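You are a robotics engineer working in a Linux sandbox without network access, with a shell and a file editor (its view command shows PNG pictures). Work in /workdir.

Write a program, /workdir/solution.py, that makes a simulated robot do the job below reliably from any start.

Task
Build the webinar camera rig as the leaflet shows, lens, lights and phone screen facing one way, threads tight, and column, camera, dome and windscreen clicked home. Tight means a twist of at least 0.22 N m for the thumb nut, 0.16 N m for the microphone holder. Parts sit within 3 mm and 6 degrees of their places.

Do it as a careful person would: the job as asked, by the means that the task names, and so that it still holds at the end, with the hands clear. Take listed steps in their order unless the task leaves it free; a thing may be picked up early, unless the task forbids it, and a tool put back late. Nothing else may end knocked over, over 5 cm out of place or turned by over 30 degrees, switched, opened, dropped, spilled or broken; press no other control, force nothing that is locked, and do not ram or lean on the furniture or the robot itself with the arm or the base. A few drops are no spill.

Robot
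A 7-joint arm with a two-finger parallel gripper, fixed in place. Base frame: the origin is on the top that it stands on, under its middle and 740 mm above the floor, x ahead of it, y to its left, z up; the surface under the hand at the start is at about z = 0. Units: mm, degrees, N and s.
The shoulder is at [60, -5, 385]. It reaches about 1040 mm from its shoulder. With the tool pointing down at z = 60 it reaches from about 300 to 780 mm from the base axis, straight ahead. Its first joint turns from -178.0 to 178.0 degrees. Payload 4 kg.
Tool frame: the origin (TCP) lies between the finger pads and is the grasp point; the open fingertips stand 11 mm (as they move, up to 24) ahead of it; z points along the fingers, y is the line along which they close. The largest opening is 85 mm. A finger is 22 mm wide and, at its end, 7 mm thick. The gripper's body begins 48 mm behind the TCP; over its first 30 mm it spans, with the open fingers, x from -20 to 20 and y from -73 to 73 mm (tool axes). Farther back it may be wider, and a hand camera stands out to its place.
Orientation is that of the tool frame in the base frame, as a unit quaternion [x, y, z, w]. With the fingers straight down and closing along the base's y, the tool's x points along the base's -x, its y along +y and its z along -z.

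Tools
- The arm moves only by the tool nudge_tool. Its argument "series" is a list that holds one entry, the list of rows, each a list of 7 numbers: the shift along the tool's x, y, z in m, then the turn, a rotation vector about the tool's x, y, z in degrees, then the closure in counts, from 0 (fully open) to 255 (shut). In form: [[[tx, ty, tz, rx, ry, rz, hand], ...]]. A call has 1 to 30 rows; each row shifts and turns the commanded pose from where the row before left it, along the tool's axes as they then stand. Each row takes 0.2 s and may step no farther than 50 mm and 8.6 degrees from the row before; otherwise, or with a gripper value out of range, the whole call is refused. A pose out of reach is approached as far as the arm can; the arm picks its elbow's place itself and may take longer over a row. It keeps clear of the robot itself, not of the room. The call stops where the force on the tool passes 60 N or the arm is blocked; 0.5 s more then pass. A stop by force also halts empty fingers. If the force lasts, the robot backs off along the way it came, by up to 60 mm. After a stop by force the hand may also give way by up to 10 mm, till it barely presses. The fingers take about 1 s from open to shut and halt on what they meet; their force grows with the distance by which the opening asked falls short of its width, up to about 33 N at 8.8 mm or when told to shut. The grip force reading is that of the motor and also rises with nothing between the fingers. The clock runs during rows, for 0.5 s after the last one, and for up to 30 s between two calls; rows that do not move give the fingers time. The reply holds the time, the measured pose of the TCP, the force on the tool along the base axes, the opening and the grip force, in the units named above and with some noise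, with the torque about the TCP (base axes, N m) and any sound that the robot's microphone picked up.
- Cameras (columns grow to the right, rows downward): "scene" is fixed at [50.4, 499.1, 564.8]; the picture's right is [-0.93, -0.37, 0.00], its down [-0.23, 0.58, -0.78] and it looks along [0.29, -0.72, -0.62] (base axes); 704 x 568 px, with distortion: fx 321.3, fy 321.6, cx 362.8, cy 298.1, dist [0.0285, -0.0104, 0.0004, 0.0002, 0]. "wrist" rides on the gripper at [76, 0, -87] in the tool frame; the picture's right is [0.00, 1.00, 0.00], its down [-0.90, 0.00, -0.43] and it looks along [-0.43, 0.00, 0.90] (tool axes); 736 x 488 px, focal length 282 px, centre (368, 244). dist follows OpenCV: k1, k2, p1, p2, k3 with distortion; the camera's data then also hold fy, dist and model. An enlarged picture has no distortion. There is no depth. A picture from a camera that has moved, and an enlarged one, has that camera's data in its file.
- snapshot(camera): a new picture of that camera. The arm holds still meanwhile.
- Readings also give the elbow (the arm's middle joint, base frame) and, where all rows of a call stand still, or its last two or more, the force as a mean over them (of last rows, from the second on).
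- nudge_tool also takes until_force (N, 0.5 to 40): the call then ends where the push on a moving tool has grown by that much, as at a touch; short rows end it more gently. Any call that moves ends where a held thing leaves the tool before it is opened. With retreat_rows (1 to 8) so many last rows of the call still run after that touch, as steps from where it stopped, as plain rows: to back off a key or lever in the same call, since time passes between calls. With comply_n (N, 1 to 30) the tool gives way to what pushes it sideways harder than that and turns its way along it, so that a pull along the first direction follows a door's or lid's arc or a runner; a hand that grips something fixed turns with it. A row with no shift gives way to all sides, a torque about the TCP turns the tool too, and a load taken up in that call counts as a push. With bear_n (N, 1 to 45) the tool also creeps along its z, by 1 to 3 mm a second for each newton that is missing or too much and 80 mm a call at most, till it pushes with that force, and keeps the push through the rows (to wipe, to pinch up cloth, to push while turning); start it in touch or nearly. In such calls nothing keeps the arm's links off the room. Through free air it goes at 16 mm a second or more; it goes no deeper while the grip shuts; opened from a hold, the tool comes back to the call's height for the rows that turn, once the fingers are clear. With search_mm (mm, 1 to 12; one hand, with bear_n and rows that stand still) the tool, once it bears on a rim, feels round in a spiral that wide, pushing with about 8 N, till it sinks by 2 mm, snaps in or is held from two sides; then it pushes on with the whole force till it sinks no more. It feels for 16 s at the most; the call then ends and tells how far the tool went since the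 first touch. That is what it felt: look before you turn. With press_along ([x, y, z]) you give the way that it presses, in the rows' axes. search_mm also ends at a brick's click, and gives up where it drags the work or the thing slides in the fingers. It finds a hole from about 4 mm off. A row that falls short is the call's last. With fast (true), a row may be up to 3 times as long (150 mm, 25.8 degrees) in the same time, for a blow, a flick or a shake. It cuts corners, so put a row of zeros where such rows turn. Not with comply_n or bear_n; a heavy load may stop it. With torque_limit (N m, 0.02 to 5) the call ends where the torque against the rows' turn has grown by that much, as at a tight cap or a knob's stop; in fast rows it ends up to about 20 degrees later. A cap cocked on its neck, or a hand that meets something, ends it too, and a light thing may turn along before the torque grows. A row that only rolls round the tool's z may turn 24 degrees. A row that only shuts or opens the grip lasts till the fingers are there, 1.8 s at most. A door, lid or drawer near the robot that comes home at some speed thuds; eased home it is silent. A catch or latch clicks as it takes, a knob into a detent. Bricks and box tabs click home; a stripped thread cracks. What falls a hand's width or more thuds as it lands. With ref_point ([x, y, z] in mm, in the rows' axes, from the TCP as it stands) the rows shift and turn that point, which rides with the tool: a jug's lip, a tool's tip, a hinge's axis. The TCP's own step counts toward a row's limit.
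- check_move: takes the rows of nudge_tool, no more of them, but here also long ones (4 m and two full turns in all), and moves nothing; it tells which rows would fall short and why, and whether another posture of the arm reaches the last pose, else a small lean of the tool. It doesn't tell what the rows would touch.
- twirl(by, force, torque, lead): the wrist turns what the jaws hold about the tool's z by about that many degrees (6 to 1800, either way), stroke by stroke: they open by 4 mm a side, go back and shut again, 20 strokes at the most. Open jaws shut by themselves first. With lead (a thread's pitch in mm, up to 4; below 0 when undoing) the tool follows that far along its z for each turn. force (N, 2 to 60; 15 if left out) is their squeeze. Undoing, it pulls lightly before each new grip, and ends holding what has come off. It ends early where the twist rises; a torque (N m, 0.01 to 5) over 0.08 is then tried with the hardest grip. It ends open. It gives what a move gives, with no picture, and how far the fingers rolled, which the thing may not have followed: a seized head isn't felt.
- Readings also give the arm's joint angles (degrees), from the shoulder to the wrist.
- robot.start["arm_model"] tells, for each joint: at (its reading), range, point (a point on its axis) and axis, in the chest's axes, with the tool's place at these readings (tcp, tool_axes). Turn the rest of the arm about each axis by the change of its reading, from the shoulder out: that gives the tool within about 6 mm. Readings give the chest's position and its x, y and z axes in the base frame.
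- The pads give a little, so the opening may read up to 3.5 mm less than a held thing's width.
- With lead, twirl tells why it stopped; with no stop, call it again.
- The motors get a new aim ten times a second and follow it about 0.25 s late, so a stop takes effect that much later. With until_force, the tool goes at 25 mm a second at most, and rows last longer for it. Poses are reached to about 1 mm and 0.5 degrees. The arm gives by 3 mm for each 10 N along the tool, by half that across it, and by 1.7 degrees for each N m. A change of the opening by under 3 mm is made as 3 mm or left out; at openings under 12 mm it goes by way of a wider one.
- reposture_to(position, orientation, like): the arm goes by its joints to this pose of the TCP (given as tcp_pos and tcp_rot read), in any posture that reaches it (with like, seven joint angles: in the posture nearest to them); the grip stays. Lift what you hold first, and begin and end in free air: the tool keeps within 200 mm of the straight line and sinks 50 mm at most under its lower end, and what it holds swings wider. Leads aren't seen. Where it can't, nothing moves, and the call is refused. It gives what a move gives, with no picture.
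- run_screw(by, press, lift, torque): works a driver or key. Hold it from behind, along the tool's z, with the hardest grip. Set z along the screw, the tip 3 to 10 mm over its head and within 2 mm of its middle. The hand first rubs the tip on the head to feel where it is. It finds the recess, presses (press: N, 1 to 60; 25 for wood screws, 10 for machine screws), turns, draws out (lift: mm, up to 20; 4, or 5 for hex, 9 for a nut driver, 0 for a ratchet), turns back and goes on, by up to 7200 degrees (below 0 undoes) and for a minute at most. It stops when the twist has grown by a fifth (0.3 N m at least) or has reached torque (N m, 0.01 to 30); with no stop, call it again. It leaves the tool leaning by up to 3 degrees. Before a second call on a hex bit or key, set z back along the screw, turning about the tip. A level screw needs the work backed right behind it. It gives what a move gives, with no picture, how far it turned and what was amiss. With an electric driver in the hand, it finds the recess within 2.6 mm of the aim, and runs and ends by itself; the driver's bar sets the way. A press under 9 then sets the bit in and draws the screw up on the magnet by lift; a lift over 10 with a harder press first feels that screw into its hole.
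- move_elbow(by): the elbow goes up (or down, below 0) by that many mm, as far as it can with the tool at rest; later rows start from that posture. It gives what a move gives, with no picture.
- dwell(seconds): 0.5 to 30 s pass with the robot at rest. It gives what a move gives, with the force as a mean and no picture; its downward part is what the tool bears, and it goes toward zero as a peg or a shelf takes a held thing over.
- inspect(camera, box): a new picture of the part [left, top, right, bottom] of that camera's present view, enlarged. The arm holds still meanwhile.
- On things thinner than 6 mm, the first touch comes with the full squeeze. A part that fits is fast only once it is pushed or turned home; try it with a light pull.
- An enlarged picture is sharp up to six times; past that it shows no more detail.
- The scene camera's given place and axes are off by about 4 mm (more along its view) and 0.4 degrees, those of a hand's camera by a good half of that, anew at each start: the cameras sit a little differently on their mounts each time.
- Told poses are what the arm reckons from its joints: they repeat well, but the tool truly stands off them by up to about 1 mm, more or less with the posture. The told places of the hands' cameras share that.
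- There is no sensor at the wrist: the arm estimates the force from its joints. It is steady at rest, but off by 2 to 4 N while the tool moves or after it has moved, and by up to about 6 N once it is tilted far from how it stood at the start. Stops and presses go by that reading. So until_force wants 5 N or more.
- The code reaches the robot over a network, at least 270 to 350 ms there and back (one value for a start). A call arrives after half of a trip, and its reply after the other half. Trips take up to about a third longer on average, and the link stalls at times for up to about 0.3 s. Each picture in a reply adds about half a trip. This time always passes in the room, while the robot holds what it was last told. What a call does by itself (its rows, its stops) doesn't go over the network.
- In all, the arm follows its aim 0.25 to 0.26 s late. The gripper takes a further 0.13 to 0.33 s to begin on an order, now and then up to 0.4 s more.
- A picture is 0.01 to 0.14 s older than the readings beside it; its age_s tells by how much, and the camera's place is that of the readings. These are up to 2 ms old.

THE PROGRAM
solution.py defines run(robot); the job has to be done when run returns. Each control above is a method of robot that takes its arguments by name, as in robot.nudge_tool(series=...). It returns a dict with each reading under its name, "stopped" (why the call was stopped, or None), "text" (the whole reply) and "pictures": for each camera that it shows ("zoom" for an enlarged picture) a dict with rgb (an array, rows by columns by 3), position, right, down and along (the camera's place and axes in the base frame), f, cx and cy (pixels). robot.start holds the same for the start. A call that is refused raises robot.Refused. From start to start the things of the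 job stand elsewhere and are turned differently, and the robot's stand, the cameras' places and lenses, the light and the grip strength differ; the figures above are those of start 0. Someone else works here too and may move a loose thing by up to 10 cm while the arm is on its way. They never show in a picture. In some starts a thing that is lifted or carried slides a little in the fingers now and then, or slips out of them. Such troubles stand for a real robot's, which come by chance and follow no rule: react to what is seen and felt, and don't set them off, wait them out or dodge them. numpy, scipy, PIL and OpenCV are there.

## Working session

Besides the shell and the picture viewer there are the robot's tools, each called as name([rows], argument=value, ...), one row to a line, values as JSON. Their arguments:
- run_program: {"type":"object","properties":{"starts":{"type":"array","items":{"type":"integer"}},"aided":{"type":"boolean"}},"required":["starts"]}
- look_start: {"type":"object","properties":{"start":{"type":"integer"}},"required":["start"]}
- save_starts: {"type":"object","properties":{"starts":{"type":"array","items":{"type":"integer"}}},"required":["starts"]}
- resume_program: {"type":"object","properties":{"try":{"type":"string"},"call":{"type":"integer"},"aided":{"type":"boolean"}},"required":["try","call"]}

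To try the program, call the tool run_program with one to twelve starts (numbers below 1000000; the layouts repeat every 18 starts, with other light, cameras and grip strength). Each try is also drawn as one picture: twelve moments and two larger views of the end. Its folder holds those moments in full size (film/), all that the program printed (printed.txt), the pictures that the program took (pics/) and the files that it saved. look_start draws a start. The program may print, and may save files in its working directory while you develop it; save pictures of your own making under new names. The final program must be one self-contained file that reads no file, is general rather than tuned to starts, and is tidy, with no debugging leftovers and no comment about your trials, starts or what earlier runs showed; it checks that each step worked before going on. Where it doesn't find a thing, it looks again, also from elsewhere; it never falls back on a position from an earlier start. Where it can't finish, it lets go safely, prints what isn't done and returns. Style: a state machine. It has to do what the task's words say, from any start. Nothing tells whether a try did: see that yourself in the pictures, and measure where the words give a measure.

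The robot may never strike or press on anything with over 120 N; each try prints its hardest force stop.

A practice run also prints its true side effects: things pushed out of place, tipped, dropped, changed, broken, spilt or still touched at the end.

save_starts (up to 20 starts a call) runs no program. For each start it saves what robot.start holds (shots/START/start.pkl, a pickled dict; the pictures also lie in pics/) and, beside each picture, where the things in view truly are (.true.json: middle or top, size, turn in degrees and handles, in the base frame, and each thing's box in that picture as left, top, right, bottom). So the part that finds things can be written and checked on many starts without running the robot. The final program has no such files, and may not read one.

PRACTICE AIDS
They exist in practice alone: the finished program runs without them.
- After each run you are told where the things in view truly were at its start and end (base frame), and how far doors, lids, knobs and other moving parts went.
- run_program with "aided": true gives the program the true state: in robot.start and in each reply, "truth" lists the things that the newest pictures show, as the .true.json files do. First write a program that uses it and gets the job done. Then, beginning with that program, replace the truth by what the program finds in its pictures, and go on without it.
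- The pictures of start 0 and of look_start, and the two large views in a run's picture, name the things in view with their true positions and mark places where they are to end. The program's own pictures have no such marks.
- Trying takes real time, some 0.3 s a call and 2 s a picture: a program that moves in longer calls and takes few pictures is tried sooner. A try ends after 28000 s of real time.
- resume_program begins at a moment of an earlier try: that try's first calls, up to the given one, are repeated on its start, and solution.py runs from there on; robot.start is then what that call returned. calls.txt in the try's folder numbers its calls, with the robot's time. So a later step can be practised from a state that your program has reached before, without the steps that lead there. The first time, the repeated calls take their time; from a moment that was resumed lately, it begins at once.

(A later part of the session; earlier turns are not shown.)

```bash
cd /workdir; cat src/n_builder.py
```

```text
# ------------------------------------------------------------ state machine

class Builder:
    """Each state is a method that does one thing, checks it and returns the next state."""

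    PATIENCE = {"setbacks": 12, "moves": 12, "clearings": 2, "aims": 6, "searches": 3, "screwings": 4, "presses": 3}

    def __init__(self, robot):
        self.arm = Arm(robot)
        self.bench = Bench(self.arm)
        self.rig = {"base": self.bench.base}
        self.step = self.part = self.move = self.held = self.gripped = None
        self.drift = np.eye(4)
        self.clearing = self.stuck = False
        self.tries = collections.Counter()

    def run(self, state):
        while state:
            try:
                state = state()
            except Trouble as trouble:
                print(f"{self.step.name if self.step else 'survey'}: {trouble}")
                self.stuck = isinstance(trouble, NoWay)
                state = self.recover if state != self.finish else None

    def may_try(self, what):
        self.tries[self.step, what] += 1
        return self.tries[self.step, what] <= self.PATIENCE[what]

    # ---- what is where

    def goals(self):
        """Where every part is to end, going by the parts that are built in already."""
        goals = {name: thing.pose for name, thing in self.rig.items()}
        for step in STEPS:
            goals.setdefault(step.name, goals[step.on] @ step.place)
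        return goals

    def seat(self):
        return self.goals()[self.step.name]

    def loose(self):
        return [t for t in self.bench.parts if t not in self.rig.values()]

    def planner(self, part, step):
        goals = self.goals()
        coming = [(SHAPES[s.kind], goals[s.name]) for s in STEPS[:STEPS.index(step)] if s.name not in self.rig]
        return Planner(self.arm, self.bench, part, step, goals[step.name], coming)

    def turn_of(self, part):
        """The last step that is still to come for a part of this kind."""
        return [step for step in STEPS if step.kind == part.kind and step.name not in self.rig][-1]

    def bystanders(self):
        """The loose parts that may be put out of the way."""
        return [t for t in self.loose() if t is not self.part and t.pose is not None and not t.racked
                and self.tries[self.turn_of(t), "clearings"] < self.PATIENCE["clearings"]]

    def clear(self, part):
        self.part, self.step, self.clearing = part, self.turn_of(part), True
        self.may_try("clearings")
        return self.find

    def destination(self):
        """Where the held part is to go, turned as planned."""
        return self.drift @ self.seat() @ self.move.end_spin if self.move.final else self.move.end

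    def in_hand(self):
        return self.arm.tool @ self.held

    def height(self):
        """How far the held part is over its destination."""
        return (self.in_hand() - self.destination())[2, 3]

    def carrying(self, held):
        self.held, self.arm.load = held, None if held is None else (self.part.shape, held)

    def check_grip(self):
        self.part.last_seen = apply(self.in_hand(), self.part.shape.middle)
        if self.arm.opening < 0.5 * self.move.width - 1:
            self.carrying(None)
            self.arm.entered = False
            raise Trouble("the part has slipped out")

    def see_held(self, view=None):
        """Finds out how the part sits in the fingers; after every other failure it is readier to believe in a slide."""
        arm, shape, doubtful = self.arm, self.part.shape, self.tries[self.step, "searches"] % 2
        self.check_grip()
        view = view or arm.photograph(apply(self.in_hand(), shape.box(10)))
        evidence = self.bench.evidence([view], self.part.last_seen)[0]
        T, slid = fit_held(shape, view.tool @ self.gripped, evidence, SLIGHT_LEAD if doubtful else SURE_LEAD,
                           self.move.askew, [(t.shape, self.drift @ t.pose) for t in self.rig.values()])
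        self.carrying(inverse(view.tool) @ T)
        if slid and not doubtful:
            self.gripped = self.held

    # ---- states: choosing and fetching

    def survey(self):
        self.bench.survey()
        return self.choose

    def choose(self):
        self.step, self.clearing = next((step for step in STEPS if step.name not in self.rig), None), False
        if self.step is None:
            return self.finish
        self.part = min((t for t in self.loose() if t.kind == self.step.kind),
                        key=lambda t: np.inf if t.pose is None else np.linalg.norm(t.middle - self.seat()[:3, 3]))
        for other in self.bystanders():
            if self.planner(other, self.turn_of(other)).will_be_in_the_way():
                return self.clear(other)
        return self.find

    def find(self):
        part, bench = self.part, self.bench
        if part.pose is None:
            bench.look_for(part)
        if part.pose is not None and not part.views and not part.racked:
            bench.examine(part)
        if part.pose is None:
            raise Trouble("the part isn't to be seen")
        part.searches = 0
        return self.plan

    def plan(self):
        if not self.may_try("moves"):
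            return self.finish
        self.bench.follow_leaflet()
        planner, self.drift = self.planner(self.part, self.step), np.eye(4)
        self.move = planner.clear_away() if self.clearing else planner.onward()
        if self.move is None and not self.clearing and (other := planner.hindrance(self.bystanders())):
            return self.clear(other)
        self.move = self.move or planner.haul()
        if self.move is None and self.clearing:
            return self.choose
        if self.move is None:
            self.part.doubt()
            raise Trouble("there is no way to take the part")
        return self.reach

    def reach(self):
        arm, part, move = self.arm, self.part, self.move
        grasp = move.start_spin @ move.grasp
        tool = part.pose @ grasp
        arm.grip(move.width + 2 * move.slack)
        if not arm.travel(tool @ BACK, self.bench.room(), [tool, moved(tool, LIFT * Z)]):
            part.shun(move)
            raise NoWay("no clear way to the part")
        if not self.bench.confirm(part, arm.photograph(part.frame(8))):
            part.doubt()
            raise Trouble("the part has moved")
        tool = part.pose @ grasp
        arm.enter(tool)
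        if np.linalg.norm(arm.tool[:3, 3] - tool[:3, 3]) > 2.5:
            part.shun(move)
            part.doubt()
            raise Trouble("the hand met something on its way in")
        return self.take

    def take(self):
        arm, part, move = self.arm, self.part, self.move
        arm.grip(0)
        part.doubt()
        if not (0.5 if move.askew else 0.7) * move.width - 2 < arm.opening < move.width + 4:
            part.shun(move)
            raise Trouble(f"the fingers closed to {arm.opening:.1f} mm")
        move.start = part.pose @ move.start_spin
        held = inverse(arm.tool) @ move.start
        self.gripped = held if move.askew else squeezed(held, move.grasp)
        self.carrying(self.gripped)
        part.pose, part.clicked, part.tight = None, False, False
        return self.lift

    def lift(self):
        """Draws the part straight up, and farther if it has slid down in the fingers meanwhile."""
        arm, move = self.arm, self.move
        over_seat = np.linalg.norm((move.start - self.seat())[:2, 3]) < 10
        for _ in range(3):
            rise = max(LIFT, over_seat * (self.step.depth + HOVER)) - (self.in_hand() - move.start)[2, 3]
            if rise < 3.5:
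                break
            lifted = moved(arm.tool, min(rise, 60) * Z)
            arm.straight(lifted, mm=5, until_force=14)
            if lifted[2, 3] - arm.tool[2, 3] > 5:
                self.part.pose = self.in_hand()
                self.carrying(None)
                self.part.shun(move)
                raise Trouble("the part is stuck")
            self.see_held()
        return self.carry

    def bring(self, goal, rise):
        """Takes the held part to some height over a pose, if there is a way."""
        tool = goal @ inverse(self.held)
        return self.arm.travel(moved(tool, (rise + 6) * Z), self.bench.room(), [tool, tool @ BACK])

    def carry(self):
        """Goes to the planned place, with the part turned as planned or in any other way that is as good."""
        move, planner = self.move, self.planner(self.part, self.step)
        clear = self.step.rest + 3 if move.final else 1
        poses = moved(self.destination(), clear * Z) @ spins(self.part.kind)
        for T in itertools.islice(planner.placings(self.held, poses, move.end_slack, 1.5 * (np.arange(len(poses)) > 0)), 4):
            T = moved(T, -clear * Z)
            if self.bring(T, self.step.depth + HOVER if move.final else REST_RISE):
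                move.end, move.end_spin = T, pose(self.seat()[:3, :3].T @ T[:3, :3])
                return self.align if move.final else self.put_down
        raise Trouble("no clear way with the part")

    def set_down(self):
        """Goes to some free place with a part that can't get where it was meant to."""
        move = self.move
        self.part.shun(move)
        self.see_held()
        move.final, move.end_slack = False, 5
        for move.end in itertools.islice(self.planner(self.part, self.step).set_downs(self.held, move.end_slack), 8):
            if self.bring(move.end, REST_RISE):
                return self.put_down
        raise NoWay("no place to put the part down")

    def swerves(self, tool):
        """Whether a pose is too far from the tool's to go there without planning the way."""
        return np.linalg.norm((tool - self.arm.tool)[:2, 3]) > 12 or turn_between(tool, self.arm.tool) > 10

    def put_down(self):
        arm = self.arm
        self.see_held()
        tool = self.move.end @ inverse(self.held)
        if self.swerves(tool):
            return self.carry if self.may_try("aims") else self.finish
        arm.settle(moved(tool, REST_RISE * Z), 0.5, 1)
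        arm.straight(moved(tool, -3 * Z), mm=2, until_force=5)
        self.check_grip()
        arm.ease_off()
        return self.let_go

    # ---- states: building in

    def align(self):
        arm, step = self.arm, self.step
        for _ in range(3):
            site = apply(self.seat(), CORNERS * (28, 28, 8) + Z * min(step.depth, 20))
            view = arm.photograph(np.vstack([site, apply(self.in_hand(), self.part.shape.box(4))]), tiles=2)
            self.see_held(view)
            self.drift = self.bench.track(self.rig.values(), view, site.mean(0), (self.part.shape, self.in_hand()))
            target = moved(self.destination(), (step.depth + 3) * Z)
            if self.swerves(target @ inverse(self.held)):
                return self.carry if self.may_try("aims") else self.set_down
            near = np.linalg.norm((target - self.in_hand())[:2, 3]) < 1 and turn_between(target, self.in_hand()) < 1.5
            arm.settle(target @ inverse(self.held))
            if near:
                break
        return self.insert

    def insert(self):
        arm, step = self.arm, self.step
        arm.sounds.clear()
        arm.straight(moved(self.destination() @ inverse(self.held), -3 * Z), mm=2.5, until_force=7)
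        if self.height() > step.rest + 2.5:
            for options in ({}, {"search_mm": 3.5}):
                if self.height() > step.rest + 2.5:
                    arm.bear(PLAIN_PUSH, **options)
            self.see_held()
        self.check_grip()
        aside, height, lean = misfit(self.part.shape, self.destination(), self.in_hand())
        if height < min(step.rest + 4.5, step.depth - 1.5) and aside < 6 and lean < 9:
            return self.push_home
        arm.straight(moved(arm.tool, max(step.depth + HOVER - height, HOVER) * Z), mm=5, until_force=15)
        if not self.may_try("searches"):
            raise Trouble("the part doesn't go in")
        return self.align

    def push_home(self):
        arm = self.arm
        if self.step.click and "snap" not in arm.sounds:
            arm.bear(CLICK_PUSH, rows=15)
        self.part.clicked = "snap" in arm.sounds
        arm.ease_off()
        return self.let_go

    def let_go(self):
        arm, part = self.arm, self.part
        part.pose, part.offered = self.in_hand(), self.move.final
        self.carrying(None)
        arm.grip(self.move.width + 2 * self.move.end_slack)
        arm.leave()
        return self.check if self.move.final else self.choose if self.clearing else self.find

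    def check(self):
        """Looks how the part sits, and at what is still to be done to it."""
        part, step = self.part, self.step
        seat = nearest_spin(part.kind, self.seat(), part.pose)
        if not self.bench.look_at_seat(part, seat, step.depth):
            part.doubt()
            raise Trouble("the part isn't on its seat")
        aside, height, lean = misfit(part.shape, seat, part.pose)
        entered = aside < 2.5 and lean < 5 and height < max(step.rest + 5, step.depth - 4)
        if entered and step.twist and (not part.tight or height > 2.2) and self.may_try("screwings"):
            return self.screw
        if entered and not step.twist and (height > 2.5 or step.click > part.clicked) and self.may_try("presses"):
            return self.press
        if not entered or height > 2.5:
            part.offered = False
            raise Trouble(f"the part sits {aside:.1f} mm aside, {height:.1f} mm high and {lean:.1f} degrees askew")
        self.bench.settle(part, seat)
        part.pose = part.pose @ inverse(seat) @ self.seat()
        self.rig[step.name] = part
        return self.choose

    def from_above(self, point, opening):
        """Brings the fingers, pointing down, over a point."""
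        arm, room = self.arm, self.bench.room()
        arm.grip(opening)
        for tool in downward_tools(arm, room, point):
            if arm.travel(tool @ BACK, room, [tool]):
                return tool
        raise NoWay("no clear way from above")

    def screw(self):
        arm, part, pinch = self.arm, self.part, HANDLING[self.part.kind][2][0]
        reach_down = min(pinch.size[2] - 1.5, 24)
        point = apply(part.pose, part.shape.middle * Z) * (1, 1, 0) + Z * (
            part.pose[2, 3] + part.shape.high[2] - reach_down + fingertip(pinch.width))
        tool = self.from_above(point, pinch.width + 10)
        arm.enter(tool)
        arm.settle(tool)
        for _ in range(4):
            stop = arm.twirl(1.4 * self.step.twist)
            if stop:
                break
        part.tight = "twist" in stop
        arm.grip(pinch.width + 10)
        arm.leave()
        return self.check

    def press(self):
        arm, part = self.arm, self.part
        tool = self.from_above(apply(part.pose, part.shape.high * Z) + fingertip(0) * Z, 0)
        arm.sounds.clear()
        arm.enter(moved(tool, -3 * Z))
        arm.bear((CLICK_PUSH if self.step.click else PLAIN_PUSH) + 4 * self.tries[self.step, "presses"], rows=20)
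        part.clicked = "snap" in arm.sounds or self.tries[self.step, "presses"] > 1
        arm.leave()
        return self.check

    # ---- states: when something goes wrong, and the end

    def recover(self):
        arm = self.arm
        if not self.may_try("setbacks"):
            return self.finish
        if self.held is not None:
            arm.glide([arm.tool] * 3)
            self.check_grip()
        elif arm.entered:
            arm.grip(max(arm.opening, self.move.width) + 2 * self.move.slack)
            arm.leave()
        if self.step is None:
            return self.survey
        if self.stuck:
            arm.withdraw(self.bench.room())
        return self.set_down if self.held is not None else self.check if self.part.offered else self.find

    def finish(self):
        arm, missing = self.arm, [step.name for step in STEPS if step.name not in self.rig]
        print("Not done: " + ", ".join(missing) if missing else "The rig is built.")
        if self.held is not None:
            arm.straight(moved(arm.tool, -arm.tool[2, 3] * Z), mm=5, until_force=5)
            self.carrying(None)
            arm.grip(self.move.width + 2 * self.move.slack)
        if arm.entered:
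            arm.leave()
        if self.bench.base.pose is not None:
            arm.withdraw(self.bench.room())


def run(robot):
    builder = Builder(robot)
    builder.run(builder.survey)
```

```bash
cd /workdir; cat src/l_grasps.py
```

```text
# ------------------------------------------------------------------ grasps

class Pinch:
    """Two opposite faces of a part on which the pads can close: a box that they span, and the axis between them."""

    def __init__(self, axis, x, y, z, cost=0.0):
        box = Box(x, y, z)
        self.axis, self.cost = np.eye(3)[axis], cost
        self.width, self.centre = (box.high - box.low)[axis], (box.high + box.low) / 2
        spans = [[0] if k == axis else spread(-s / 2, s / 2, np.clip(s / 16, 1, 2.5)) for k, s in enumerate(box.high - box.low)]
        self.patch, self.size = np.array(list(itertools.product(*spans))), box.high - box.low
        self.first = X if axis == 2 else -Z

    def askew(self):
        """The same faces met at a slant, which is good enough to bring a part nearer."""
        for about, degrees in itertools.product((self.first, np.cross(self.first, self.axis)), (-30, -15, 15, 30)):
            other, rot = copy.copy(self), turn(about, degrees)[:3, :3]
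            other.axis, other.first, other.cost = rot @ self.axis, rot @ self.first, self.cost + abs(degrees) / 8
            other.width = np.abs(other.axis) @ np.minimum(self.size, self.width * 1.2)
            if other.width < FULL_OPENING - 8:
                yield other


# For each kind: its weight in grams, the turns about z that leave it the same, and its pinches.
HANDLING = {
    "holder": (30, 15, [Pinch(1, 2, 33.4, (0, 40)), Pinch(2, 22, 22, (0, 40), 2)]),
    "column": (140, 90, [Pinch(1, 20, 20, (40, 120))]),
    "crossbar": (130, 360, [Pinch(0, 40, (-75, -15), (0, 10)), Pinch(1, (20, 75), 30, (0, 10)), Pinch(1, (-75, -20), 30, (0, 10))]),
    "washer": (5, 15, [Pinch(1, 2, 28, (0, 5)), Pinch(2, 19, 19, (0, 5), 2)]),
    "nut": (15, 15, [Pinch(1, 2, 33.4, (4, 18)), Pinch(2, 13, 13, (0, 18), 2)]),
    "camera": (80, 360, [Pinch(0, 58, 28, (12, 46)), Pinch(1, 18, (-32, 17), (20, 38), 2),
                         Pinch(2, (8, 26), 28, (9, 49), 2), Pinch(2, (-26, -8), 28, (9, 49), 2)]),
    "dome": (5, 15, [Pinch(1, 2, 17.8, (0, 18)), Pinch(2, 7, 7, (0, 23), 1.5)]),
    "light": (80, 360, [Pinch(0, 74, 24, (17, 73)), Pinch(1, 36, (-2, 12), (25, 73)), Pinch(2, (7, 37), 24, (17, 73), 1),
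                        Pinch(2, (-37, -7), 24, (17, 73), 1), Pinch(0, 10, 10, (0, 17), 3)]),
    "diffuser": (20, 180, [Pinch(0, 61.8, 4.2, (0, 66)), Pinch(1, 40, 4.2, (0, 66), 8)]),
    "cradle": (50, 180, [Pinch(1, 60, 24, (0, 34)), Pinch(0, 78, 24, (0, 34), 1), Pinch(2, 60, 24, (0, 34), 1)]),
    "microphone": (70, 15, [Pinch(1, 2, 22, (0, 61)), Pinch(1, 2, 19, (61, 85), 0.5)]),
    "phone": (100, 360, [Pinch(0, 66, 9, (30, 134)), Pinch(1, 40, 9, (50, 134), 8)]),
    "windscreen": (5, 15, [Pinch(1, 2, 36, (0, 28)), Pinch(2, 8, 8, (0, 41), 4)]),
}
SLACKS = ((7.0, 0.0), (3.0, 1.5))  # room between a pad and the part before closing, and what that costs
STAND_OFF, LIFT, HOVER, REST_RISE, RELEASE = 55.0, 30.0, 7.0, 12.0, 3.5
BACK = shift(z=-STAND_OFF)
SURE_LEAD, SLIGHT_LEAD = 0.25, 0.06  # by how much a surprising fit has to beat the expected one


class Reach:
    """All grasps of a pinch from one direction; they differ in where the pads lie on the faces."""

    def __init__(self, kind, pinch, along, closing):
        shape, self.width = SHAPES[kind], pinch.width
        self.frame = pose(np.column_stack([np.cross(closing, along), closing, along]), pinch.centre)
        patch, tip = (pinch.patch @ self.frame[:3, :3])[:, ::2], fingertip(pinch.width)
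        heart, axis = apply(inverse(self.frame), [shape.skin.mean(0), (0, 0, pinch.centre[2])])[:, ::2]
        low, high = patch.min(0) + (-6, 2 - tip), patch.max(0) + (6, 22 - tip)
        step = np.clip(np.sqrt(np.prod(high - low) / 170), 1.5, 5)
        cloud = apply(inverse(self.frame), shape.cloud)
        deepest = np.array([0, cloud[:, 2].max() - tip - 1.25])  # the grid includes the grasp that just clears the ground
        ranges = [step * np.arange(a // step, b // step + 1) for a, b in zip(low - deepest, high - deepest)]
        spots = deepest + np.array(list(itertools.product(*ranges)))
        on_pad = patch - spots[:, None]
        touch = (np.abs(on_pad[..., 0]) < 10) & (on_pad[..., 1] < tip - 1) & (on_pad[..., 1] > tip - 35)
        count = np.maximum(touch.sum(1), 1)
        centre = np.einsum("np,npk->nk", touch, on_pad) / count[:, None]
        extent = np.sqrt(np.sum(touch * np.sum((on_pad - centre[:, None]) ** 2, -1), 1) / count) + 0.01
        across = self.frame[2, [2, 0]] * (1, -1)
        lever = HANDLING[kind][0] * np.linalg.norm(spots + centre - heart, axis=1) + 150 * np.abs((spots + centre - axis) @ across)
        cost = pinch.cost + (8 + lever / 200) / extent + np.square(centre[:, 0] / 7)
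        cost += np.square(np.maximum(7 + centre[:, 1] - tip, 0) / 4) + np.square(np.maximum(tip - centre[:, 1] - 15, 0) / 5)
        cost += 9 * np.square(np.maximum(1 - np.max(touch * (tip - on_pad[..., 1]), 1) / 9, 0))
        self.spots = spots
        gaps = self.gaps(cloud, hand_boxes(self.width + 1, self.width + 14, sweep=40), 3)
        keep = (gaps > 0.2) & (cost < 20)
        self.spots, self.cost = spots[keep], cost[keep]

    @property
    def offsets(self):
        return np.insert(self.spots, 1, 0, axis=1)

    def gaps(self, points, boxes, enough):
        """For each grasp, how far the hand stays from points that are given in this frame."""
        low, high = self.offsets.min(0), self.offsets.max(0)
        gaps = np.full(len(self.spots), float(enough))
        for middle, half in zip(*boxes):
            near = points[np.all(np.abs(points - middle - (low + high) / 2) < half + (high - low) / 2 + enough, 1)] - middle
            near = near[::len(near) // 700 + 1]
            if len(near):
                flat = np.maximum(*(np.abs(near[:, 2 * k] - self.spots[:, k, None]) - half[2 * k] for k in (0, 1)))
                gaps = np.minimum(gaps, np.maximum(flat, np.abs(near[:, 1]) - half[1]).min(1))
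        return gaps


@functools.cache
def reaches(kind, askew):
    pinches = [other for pinch in HANDLING[kind][2] for other in (pinch.askew() if askew else [pinch])]
    found = [Reach(kind, pinch, turn(pinch.axis, degrees)[:3, :3] @ pinch.first, sign * pinch.axis)
             for pinch, degrees, sign in itertools.product(pinches, range(0, 360, 15), (1, -1))]
    return [reach for reach in found if len(reach.spots)]


def spins(kind):
    return turn(Z, np.arange(0, 360, HANDLING[kind][1]))


def nearest_spin(kind, T, like):
    """The pose, turned in a way that leaves the part the same, that is most like another."""
    poses = T @ spins(kind)
    return poses[turn_between(poses, like).argmin()]


def misfit(shape, seat, T):
    """How far a pose is beside a seat and over it, at its foot or its middle, and how far it is turned."""
    offsets = apply(inverse(seat) @ T, [(0, 0, 0), shape.middle * Z]) - [(0, 0, 0), shape.middle * Z]
    turned = angle(seat[:3, 2], T[:3, 2]) if shape.round else turn_between(seat, T)
    return np.linalg.norm(offsets[:, :2], axis=1).max(), offsets[0, 2], turned


def squeezed(held, grasp):
    """The pose in the hand after the pads have turned and pushed the part square to them."""
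    centre = apply(held, grasp[:3, 3])
    held = turned_about(held, centre, swing(held[:3, :3] @ grasp[:3, 1], Y))
    return moved(held, -centre[1] * Y)


def fit_held(shape, T, evidence, lead, askew=False, blockers=()):
    """The pose of a held part, and whether it has slid or swung between the pads since it was at T."""
    view, axes = evidence.view, evidence.view.tool[:3, :3]
    pads, closing = apply(view.tool, 10 * Z), axes[:, 1]
    down = unit(closing * closing[2] - Z + 0.05 * axes[:, 2])
    pivot, free = apply(inverse(T), pads), leeway([2, 0.4, 2], [1.5, 5, 1.5], axes)
    stayed = refine(shape, T, [view], (1.5, 1, 0.7), leeway([0.5, 0.4, 0.5], 1, axes), None, blockers, pivot)
    starts = [moved(T, mm * down) for mm in (0, 3.5, 7, 11, 16, -3.5)]
    starts += [turned_about(T, pads, np.radians(degrees) * closing) for degrees in (6, -6, 14, -14)]
    fit, merit = best_fit(shape, stayed, starts, [view], free, lead, blockers, pivot)
    if merit < SEEN + 0.1 or askew:
        freedom = np.diag([1.0] * 6 if askew else [1, 0.1, 1, 0.1, 1, 0.1]) @ np.kron(np.eye(2), axes.T)
        starts = np.array([turned_about(T, pads, np.radians(degrees) * closing) for degrees in range(-75, 76, 15)])
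        starts = evolve(shape, starts, lambda tried, blur: scores(shape, tried, [evidence], blur), COARSE_TO_FINE, freedom)[0]
        fit = best_fit(shape, fit, starts, [view], free, SURE_LEAD, blockers, pivot)[0]
    slid = fit is not stayed
    if shape.round:
        fit = pose(turned_about(T, T[:3, 3], swing(T[:3, 2], fit[:3, 2]))[:3, :3], fit[:3, 3])
    return fit, slid


class Site:
    """What it costs to have the hand on a part at some pose, and a rise above it, for each of its grasps."""

    def __init__(self, kind, T, rise, room, arm, slacks=SLACKS, askew=False):
        self.kind, self.T, self.rise, self.room, self.kin = kind, T, rise, room, arm.kin
        self.reaches, self.slacks, self.known = reaches(kind, askew), slacks, {}
        self.points = room.near(T[None, :3, 3], 480)
        self.poses = T @ spins(kind)
        frames = np.array([r.frame @ pose(None, r.offsets[r.cost.argmin()]) for r in self.reaches])
        tools = self.poses @ frames[:, None]
        tilt = angle(tools[..., :3, 2], -Z)
        self.rough = np.full(tilt.shape, np.inf)
        fits = tilt < 96
        fits[fits] = self.room.hand_gaps(moved(tools[fits], 18 * Z), hand_boxes(0, 0)) > 0
        if fits.any():
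            self.rough[fits] = self.kin.postures(moved(tools[fits], -6 * tools[fits][:, :3, 2]))[1].min(1)
        self.leaning = np.square(tilt / 55)
        self.rough += self.leaning
        self.least = self.rough.min(1)

    def costs(self, index):
        """For each grasp of a reach: the cost, and the spin and slack that have it."""
        if index not in self.known:
            count = len(self.reaches[index].spots)
            best, choice = np.full(count, np.inf), np.zeros((count, 2))
            for spin in np.argsort(self.rough[index]):
                if self.rough[index, spin] >= best.min() + 0.3:
                    break
                cost, slack = self.spin_costs(index, spin)
                choice[cost < best] = np.column_stack([np.full(count, spin), slack])[cost < best]
                best = np.minimum(best, cost)
            self.known[index] = best, choice
        return self.known[index]

    def bounds(self):
        """For each reach, the least that a grasp here can cost; exact for the better ones."""
        bounds, best = self.least + [reach.cost.min() for reach in self.reaches], np.inf
        for index in np.argsort(bounds):
            if bounds[index] >= best + 6:
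                break
            bounds[index] = np.min(self.reaches[index].cost + self.costs(index)[0])
            best = min(best, bounds[index])
        return bounds

    def spin_costs(self, index, spin):
        reach = self.reaches[index]
        frame = self.poses[spin] @ reach.frame
        tools = frame @ pose(None, reach.offsets)
        points, up = apply(inverse(frame), self.points), frame[2, :3]
        ahead = np.abs(points - self.rise / 2 * up - reach.offsets.mean(0) - (22, 0, -180)) - self.rise / 2 * np.abs(up)
        points = points[np.all(ahead < (92, 90, 215) + np.ptp(reach.offsets, axis=0) / 1.5, 1)]
        options = []
        for slack, extra in self.slacks:
            boxes = hand_boxes(reach.width, min(reach.width + 2 * slack, FULL_OPENING), sweep=STAND_OFF, padding=4)
            ground = self.room.hand_gaps(tools, boxes)
            gaps = reach.gaps(points, boxes, 8) if ground.max() > 1 else ground
            for share in (0.5, 1) if gaps.max() > 1 and up[2] > -0.99 else ():
                gaps = np.minimum(gaps, reach.gaps(points - share * self.rise * up, boxes, 8))
            cost = extra + 4 * np.square(1 - gaps / 8) + 2 * np.square(np.maximum(1 - ground / 4, 0))
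            options.append(np.where(np.minimum(gaps, ground) > 1, cost, np.inf))
            if gaps.min() > 5 or ground.max() <= 1:
                break
        cost, slack = np.min(options, 0), np.array(self.slacks)[np.argmin(options, 0), 0]
        fits = np.flatnonzero(np.isfinite(cost))
        if len(fits):
            tools = tools[fits]
            postures, strains = self.kin.postures(np.concatenate([tools, moved(tools, (self.rise + 6) * Z), tools @ BACK]))
            strains = strains.reshape(3, len(fits), -1).max(0)
            cost[fits] += strains.min(1) + self.leaning[index, spin]
            if self.room.arm_gap(self.kin.forward(postures[strains.min(1).argmin(), strains.min(0).argmin()])[1]) < 10:
                cost += 5
        return cost, slack


class Move:
    """One way to take a part at one site and bring it to another."""

    def __init__(self, cost, index, spot, start, end):
        reach = start.reaches[index]
        self.cost, self.index, self.width, self.final, self.askew = cost, index, reach.width, False, False
        self.grasp = reach.frame @ pose(None, reach.offsets[spot])
        (first, self.slack), (last, self.end_slack) = start.costs(index)[1][spot], end.costs(index)[1][spot]
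        self.start_spin, self.end_spin = spins(start.kind)[[int(first), int(last)]]
        self.start, self.end = start.poses[int(first)], end.poses[int(last)]


def best_move(start, end, limit=36.0, shunned=None):
    """The cheapest move between two sites, or None; `shunned` adds costs to some reaches."""
    own = [r.cost + (shunned or {}).get(k, 0) for k, r in enumerate(start.reaches)]
    bounds, best = start.least + end.least + [cost.min() for cost in own], None
    for index in np.argsort(bounds):
        if bounds[index] >= limit:
            break
        cost = own[index] + start.costs(index)[0]
        if cost.min() + end.least[index] < limit:
            cost = cost + end.costs(index)[0]
            if cost.min() < limit:
                limit, best = cost.min(), Move(cost.min(), index, cost.argmin(), start, end)
    return best


# For each kind, its directions that may point up when it is put down to be taken afresh.
RESTS = {"holder": [Z, X], "column": tilts(86.3), "crossbar": [Z], "washer": [Z], "nut": [Z, X], "camera": [Z, -Y, X, -X],
         "dome": [Z, X], "light": [Y, -Y, X, -X], "diffuser": [Y], "cradle": [Z, Y], "microphone": [Z, X],
         "phone": [Y, -Y, Z], "windscreen": [Z, X]}


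def centred(shape, turns):
    """The shape, turned so, with its middle over the origin and its lowest point at that height."""
    return moved(turns, -apply(turns, shape.middle[None])[:, 0] * (1, 1, 0) - apply(turns, shape.edge).min(1) * Z)


def rest_poses(shape, turns, relief, board):
    """For each of the turns, poses on level places that have room round them and lie within easy reach."""
    rough = (relief.high - relief.low > 1.5) | (relief.high > 26)
    flat, loose, low = (cv2.distanceTransform(np.uint8(mask), cv2.DIST_L2, 5) * relief.CELL
                        for mask in (~rough, relief.high < 26, relief.high < 60))
    spots = apply(board, list(itertools.product(range(-456, 441, 8), range(-136, 185, 8), [0])))
    spots[:, 2] = relief.under(spots[None], relief.low)[0]
    handy = np.square((np.linalg.norm(spots[:, :2], axis=1) - 540) / 130) + 1.5 * (np.abs(spots[:, 2] - BOARD_TOP) > 2)
    handy += 4 * np.square(np.maximum(1 - relief.under(spots[None], low)[0] / 170, 0))
    for T in centred(shape, turns):
        points = spots[:, None] + apply(T, shape.edge[::len(shape.edge) // 40 + 1])
        level, room = relief.under(points, flat), relief.under(points, loose)
        cost = handy + np.square(np.maximum(1 - level.min(1) / 25, 0)) + 8 * np.mean(np.square(np.maximum(1 - room / 50, 0)), 1)
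        cost += 100 * ((level.min(1) < 5) | (np.abs(relief.under(points, relief.low) - spots[:, 2:]).max(1) > 1.5))
        for _ in range(2):
            if cost.min() < 100:
                yield moved(T, spots[cost.argmin()])
                cost += 100 * (np.linalg.norm(spots - spots[cost.argmin()], axis=1) < 110)


def best_relay(start, end, rests, limit, shunned):
    """The first move of the cheapest way with a rest; failing that, a move to the rest that is most upright."""
    def hindrance(rest):
        return 25 + angle(rest.T[:3, 2], Z) / 15

    best = None
    bounds = [(np.min(start.bounds + rest.least), min(np.min(end.bounds + rest.least), hindrance(rest))) for rest in rests]
    for k in np.argsort(np.sum(bounds, 1))[:25] if rests else ():
        first = sum(bounds[k]) < limit and best_move(start, rests[k], limit - bounds[k][1], shunned)
        if first:
            second = best_move(rests[k], end, hindrance(rests[k]))
            first.total = first.cost + (second.cost if second else hindrance(rests[k]))
            if first.total < limit:
                limit, best = first.total, first
    return best


KEEP_FREE = Shape(Box(280, 180, (0, 90), "any"), gap=6, skin_gap=6)


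class Planner:
    """Chooses the next move for a part that is to end on a seat, by way of a rest if need be.

    `coming` lists what will be built in before this part, as shapes and poses.
    """

    def __init__(self, arm, bench, part, step, seat, coming):
        self.arm, self.bench, self.part, self.step, self.goal, self.coming = arm, bench, part, step, seat, coming

    def room(self, later=False, *ignored):
        return Room(self.bench.board, self.bench.standing(self.part, *ignored) + later * self.coming)

    def start(self, room, askew=False):
        return Site(self.part.kind, self.part.pose, LIFT, room, self.arm, askew=askew)

    def seat(self, room):
        step = self.step
        lowest = 0 if step.click else max(step.rest, 1)
        return Site(step.kind, moved(self.goal, lowest * Z), step.depth + HOVER - lowest, room, self.arm, ((RELEASE, 0),))

    def rest_poses(self, turns):
        bench = self.bench
        things = bench.standing(self.part) + [(KEEP_FREE, bench.base.pose)] * bool(self.coming) + self.coming
        return list(rest_poses(self.part.shape, turns, Relief(bench.board, things), bench.board))

    def rests(self, turns, room, askew=False):
        return [Site(self.part.kind, T, REST_RISE, room, self.arm, askew=askew) for T in self.rest_poses(turns)]

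    def perches(self, room):
        """Rests for a flat part on top of the rack's empty pockets, where the fingers can reach round it."""
        part = self.part
        if part.kind not in ("diffuser", "phone"):
            return []
        turns = centred(part.shape, self.bench.board @ self.lying())
        tops = apply(self.bench.board, [(*at, BOARD_TOP + height) for at, _, _, height in POCKETS if height > 15])
        return [Site(part.kind, T, REST_RISE, room, self.arm) for top in tops for T in moved(turns, top)
                if room.thing_gap(part.shape, moved(T, 9 * Z)) > 8]

    def lying(self):
        return standings(RESTS[self.part.kind], 30, self.part.shape.round)

    def onward(self):
        room = self.room()
        start, end = self.start(room), self.seat(room)
        direct = best_move(start, end, shunned=self.part.shunned)
        if direct:
            direct.final = True
            if self.part.racked or direct.cost < end.bounds.min() + 7:
                return direct
        elif np.isinf(start.bounds.min() + end.bounds.min()):
            return None
        rests = self.rests(self.lying(), room) + self.perches(room)
        return best_relay(start, end, rests, direct.cost - 3 if direct else 70, self.part.shunned) or direct

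    def clear_away(self):
        """A move to a rest where the part is in nobody's way until its turn."""
        start, later = self.start(self.room()), self.room(later=True)
        if np.isfinite(start.bounds.min()):
            return best_relay(start, self.seat(later), self.rests(self.lying(), later), 70, self.part.shunned)

    def haul(self):
        """A move that brings a part, lying as it does, to where there is more room."""
        room, best = self.room(), None
        start = self.start(room, askew=True)
        for rest in self.rests(turn(Z, np.arange(-60, 61, 30)) @ pose(self.part.pose[:3, :3]), self.room(later=True), askew=True):
            best = best_move(start, rest, best.cost if best else 45) or best
        if best:
            best.askew = True
        return best

    def will_be_in_the_way(self):
        """Whether the part lies on the base, or where the rig will make it hard to take."""
        base = self.bench.base
        points = apply(inverse(base.pose) @ self.part.pose, self.part.shape.cloud)
        gap = np.max(np.abs(points[:, :2]) - base.shape.high[:2], 1).min()
        if not 0 < gap < 70:
            return gap <= 0
        now, later = (self.start(self.room(later)).bounds.min() for later in (False, True))
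        return later > now + 4

    def hindrance(self, others):
        """The one of the other parts that leaves the most room round this one or its seat, once it is gone."""
        def trouble(*ignored):
            room = self.room(False, *ignored)
            return sum(min(site.bounds.min(), 50) for site in (self.start(room), self.seat(room)))

        near = [t for t in others if min(np.linalg.norm(t.middle - p) for p in (self.part.middle, self.goal[:3, 3])) < 170]
        troubles = [trouble(t) for t in near]
        if near and min(troubles) < trouble() - 3:
            return near[np.argmin(troubles)]

    def placings(self, held, poses, slack, extra=0.0):
        """Those of the poses at which the hand has room with the part as it is held, the handiest first."""
        arm, room, tools = self.arm, self.room(), poses @ inverse(held)
        boxes = hand_boxes(round(arm.opening), min(round(arm.opening + 2 * slack), FULL_OPENING), sweep=STAND_OFF)
        drops = np.maximum(1 - room.hand_gaps(tools, boxes), 0)
        postures, costs = arm.kin.postures(moved(tools, drops[:, None] * Z))
        costs = np.min(costs + np.abs(postures - arm.q).max(2) / 150, 1) + np.square(angle(tools[:, :3, 2], -Z) / 55)
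        costs += drops / 2 + extra
        for k in np.argsort(costs)[:min(np.isfinite(costs).sum(), 60)]:
            if room.hand_gap(moved(tools[k], drops[k] * Z), boxes, 3) > 0.5:
                yield moved(poses[k], drops[k] * Z)

    def set_downs(self, held, slack):
        """Poses at which to be rid of the held part: where it lies firmly, or else with the fingers straight down."""
        firm = (np.reshape(self.rest_poses(self.lying()), (-1, 1, 4, 4)) @ spins(self.part.kind)).reshape(-1, 4, 4)
        anyhow = np.reshape(self.rest_poses(turn(Z, np.arange(0, 360, 45)) @ turn(Y, 180) @ pose(held[:3, :3])), (-1, 4, 4))
        return self.placings(held, np.concatenate([firm, anyhow]), slack, np.repeat([0, 6], [len(firm), len(anyhow)]))
```

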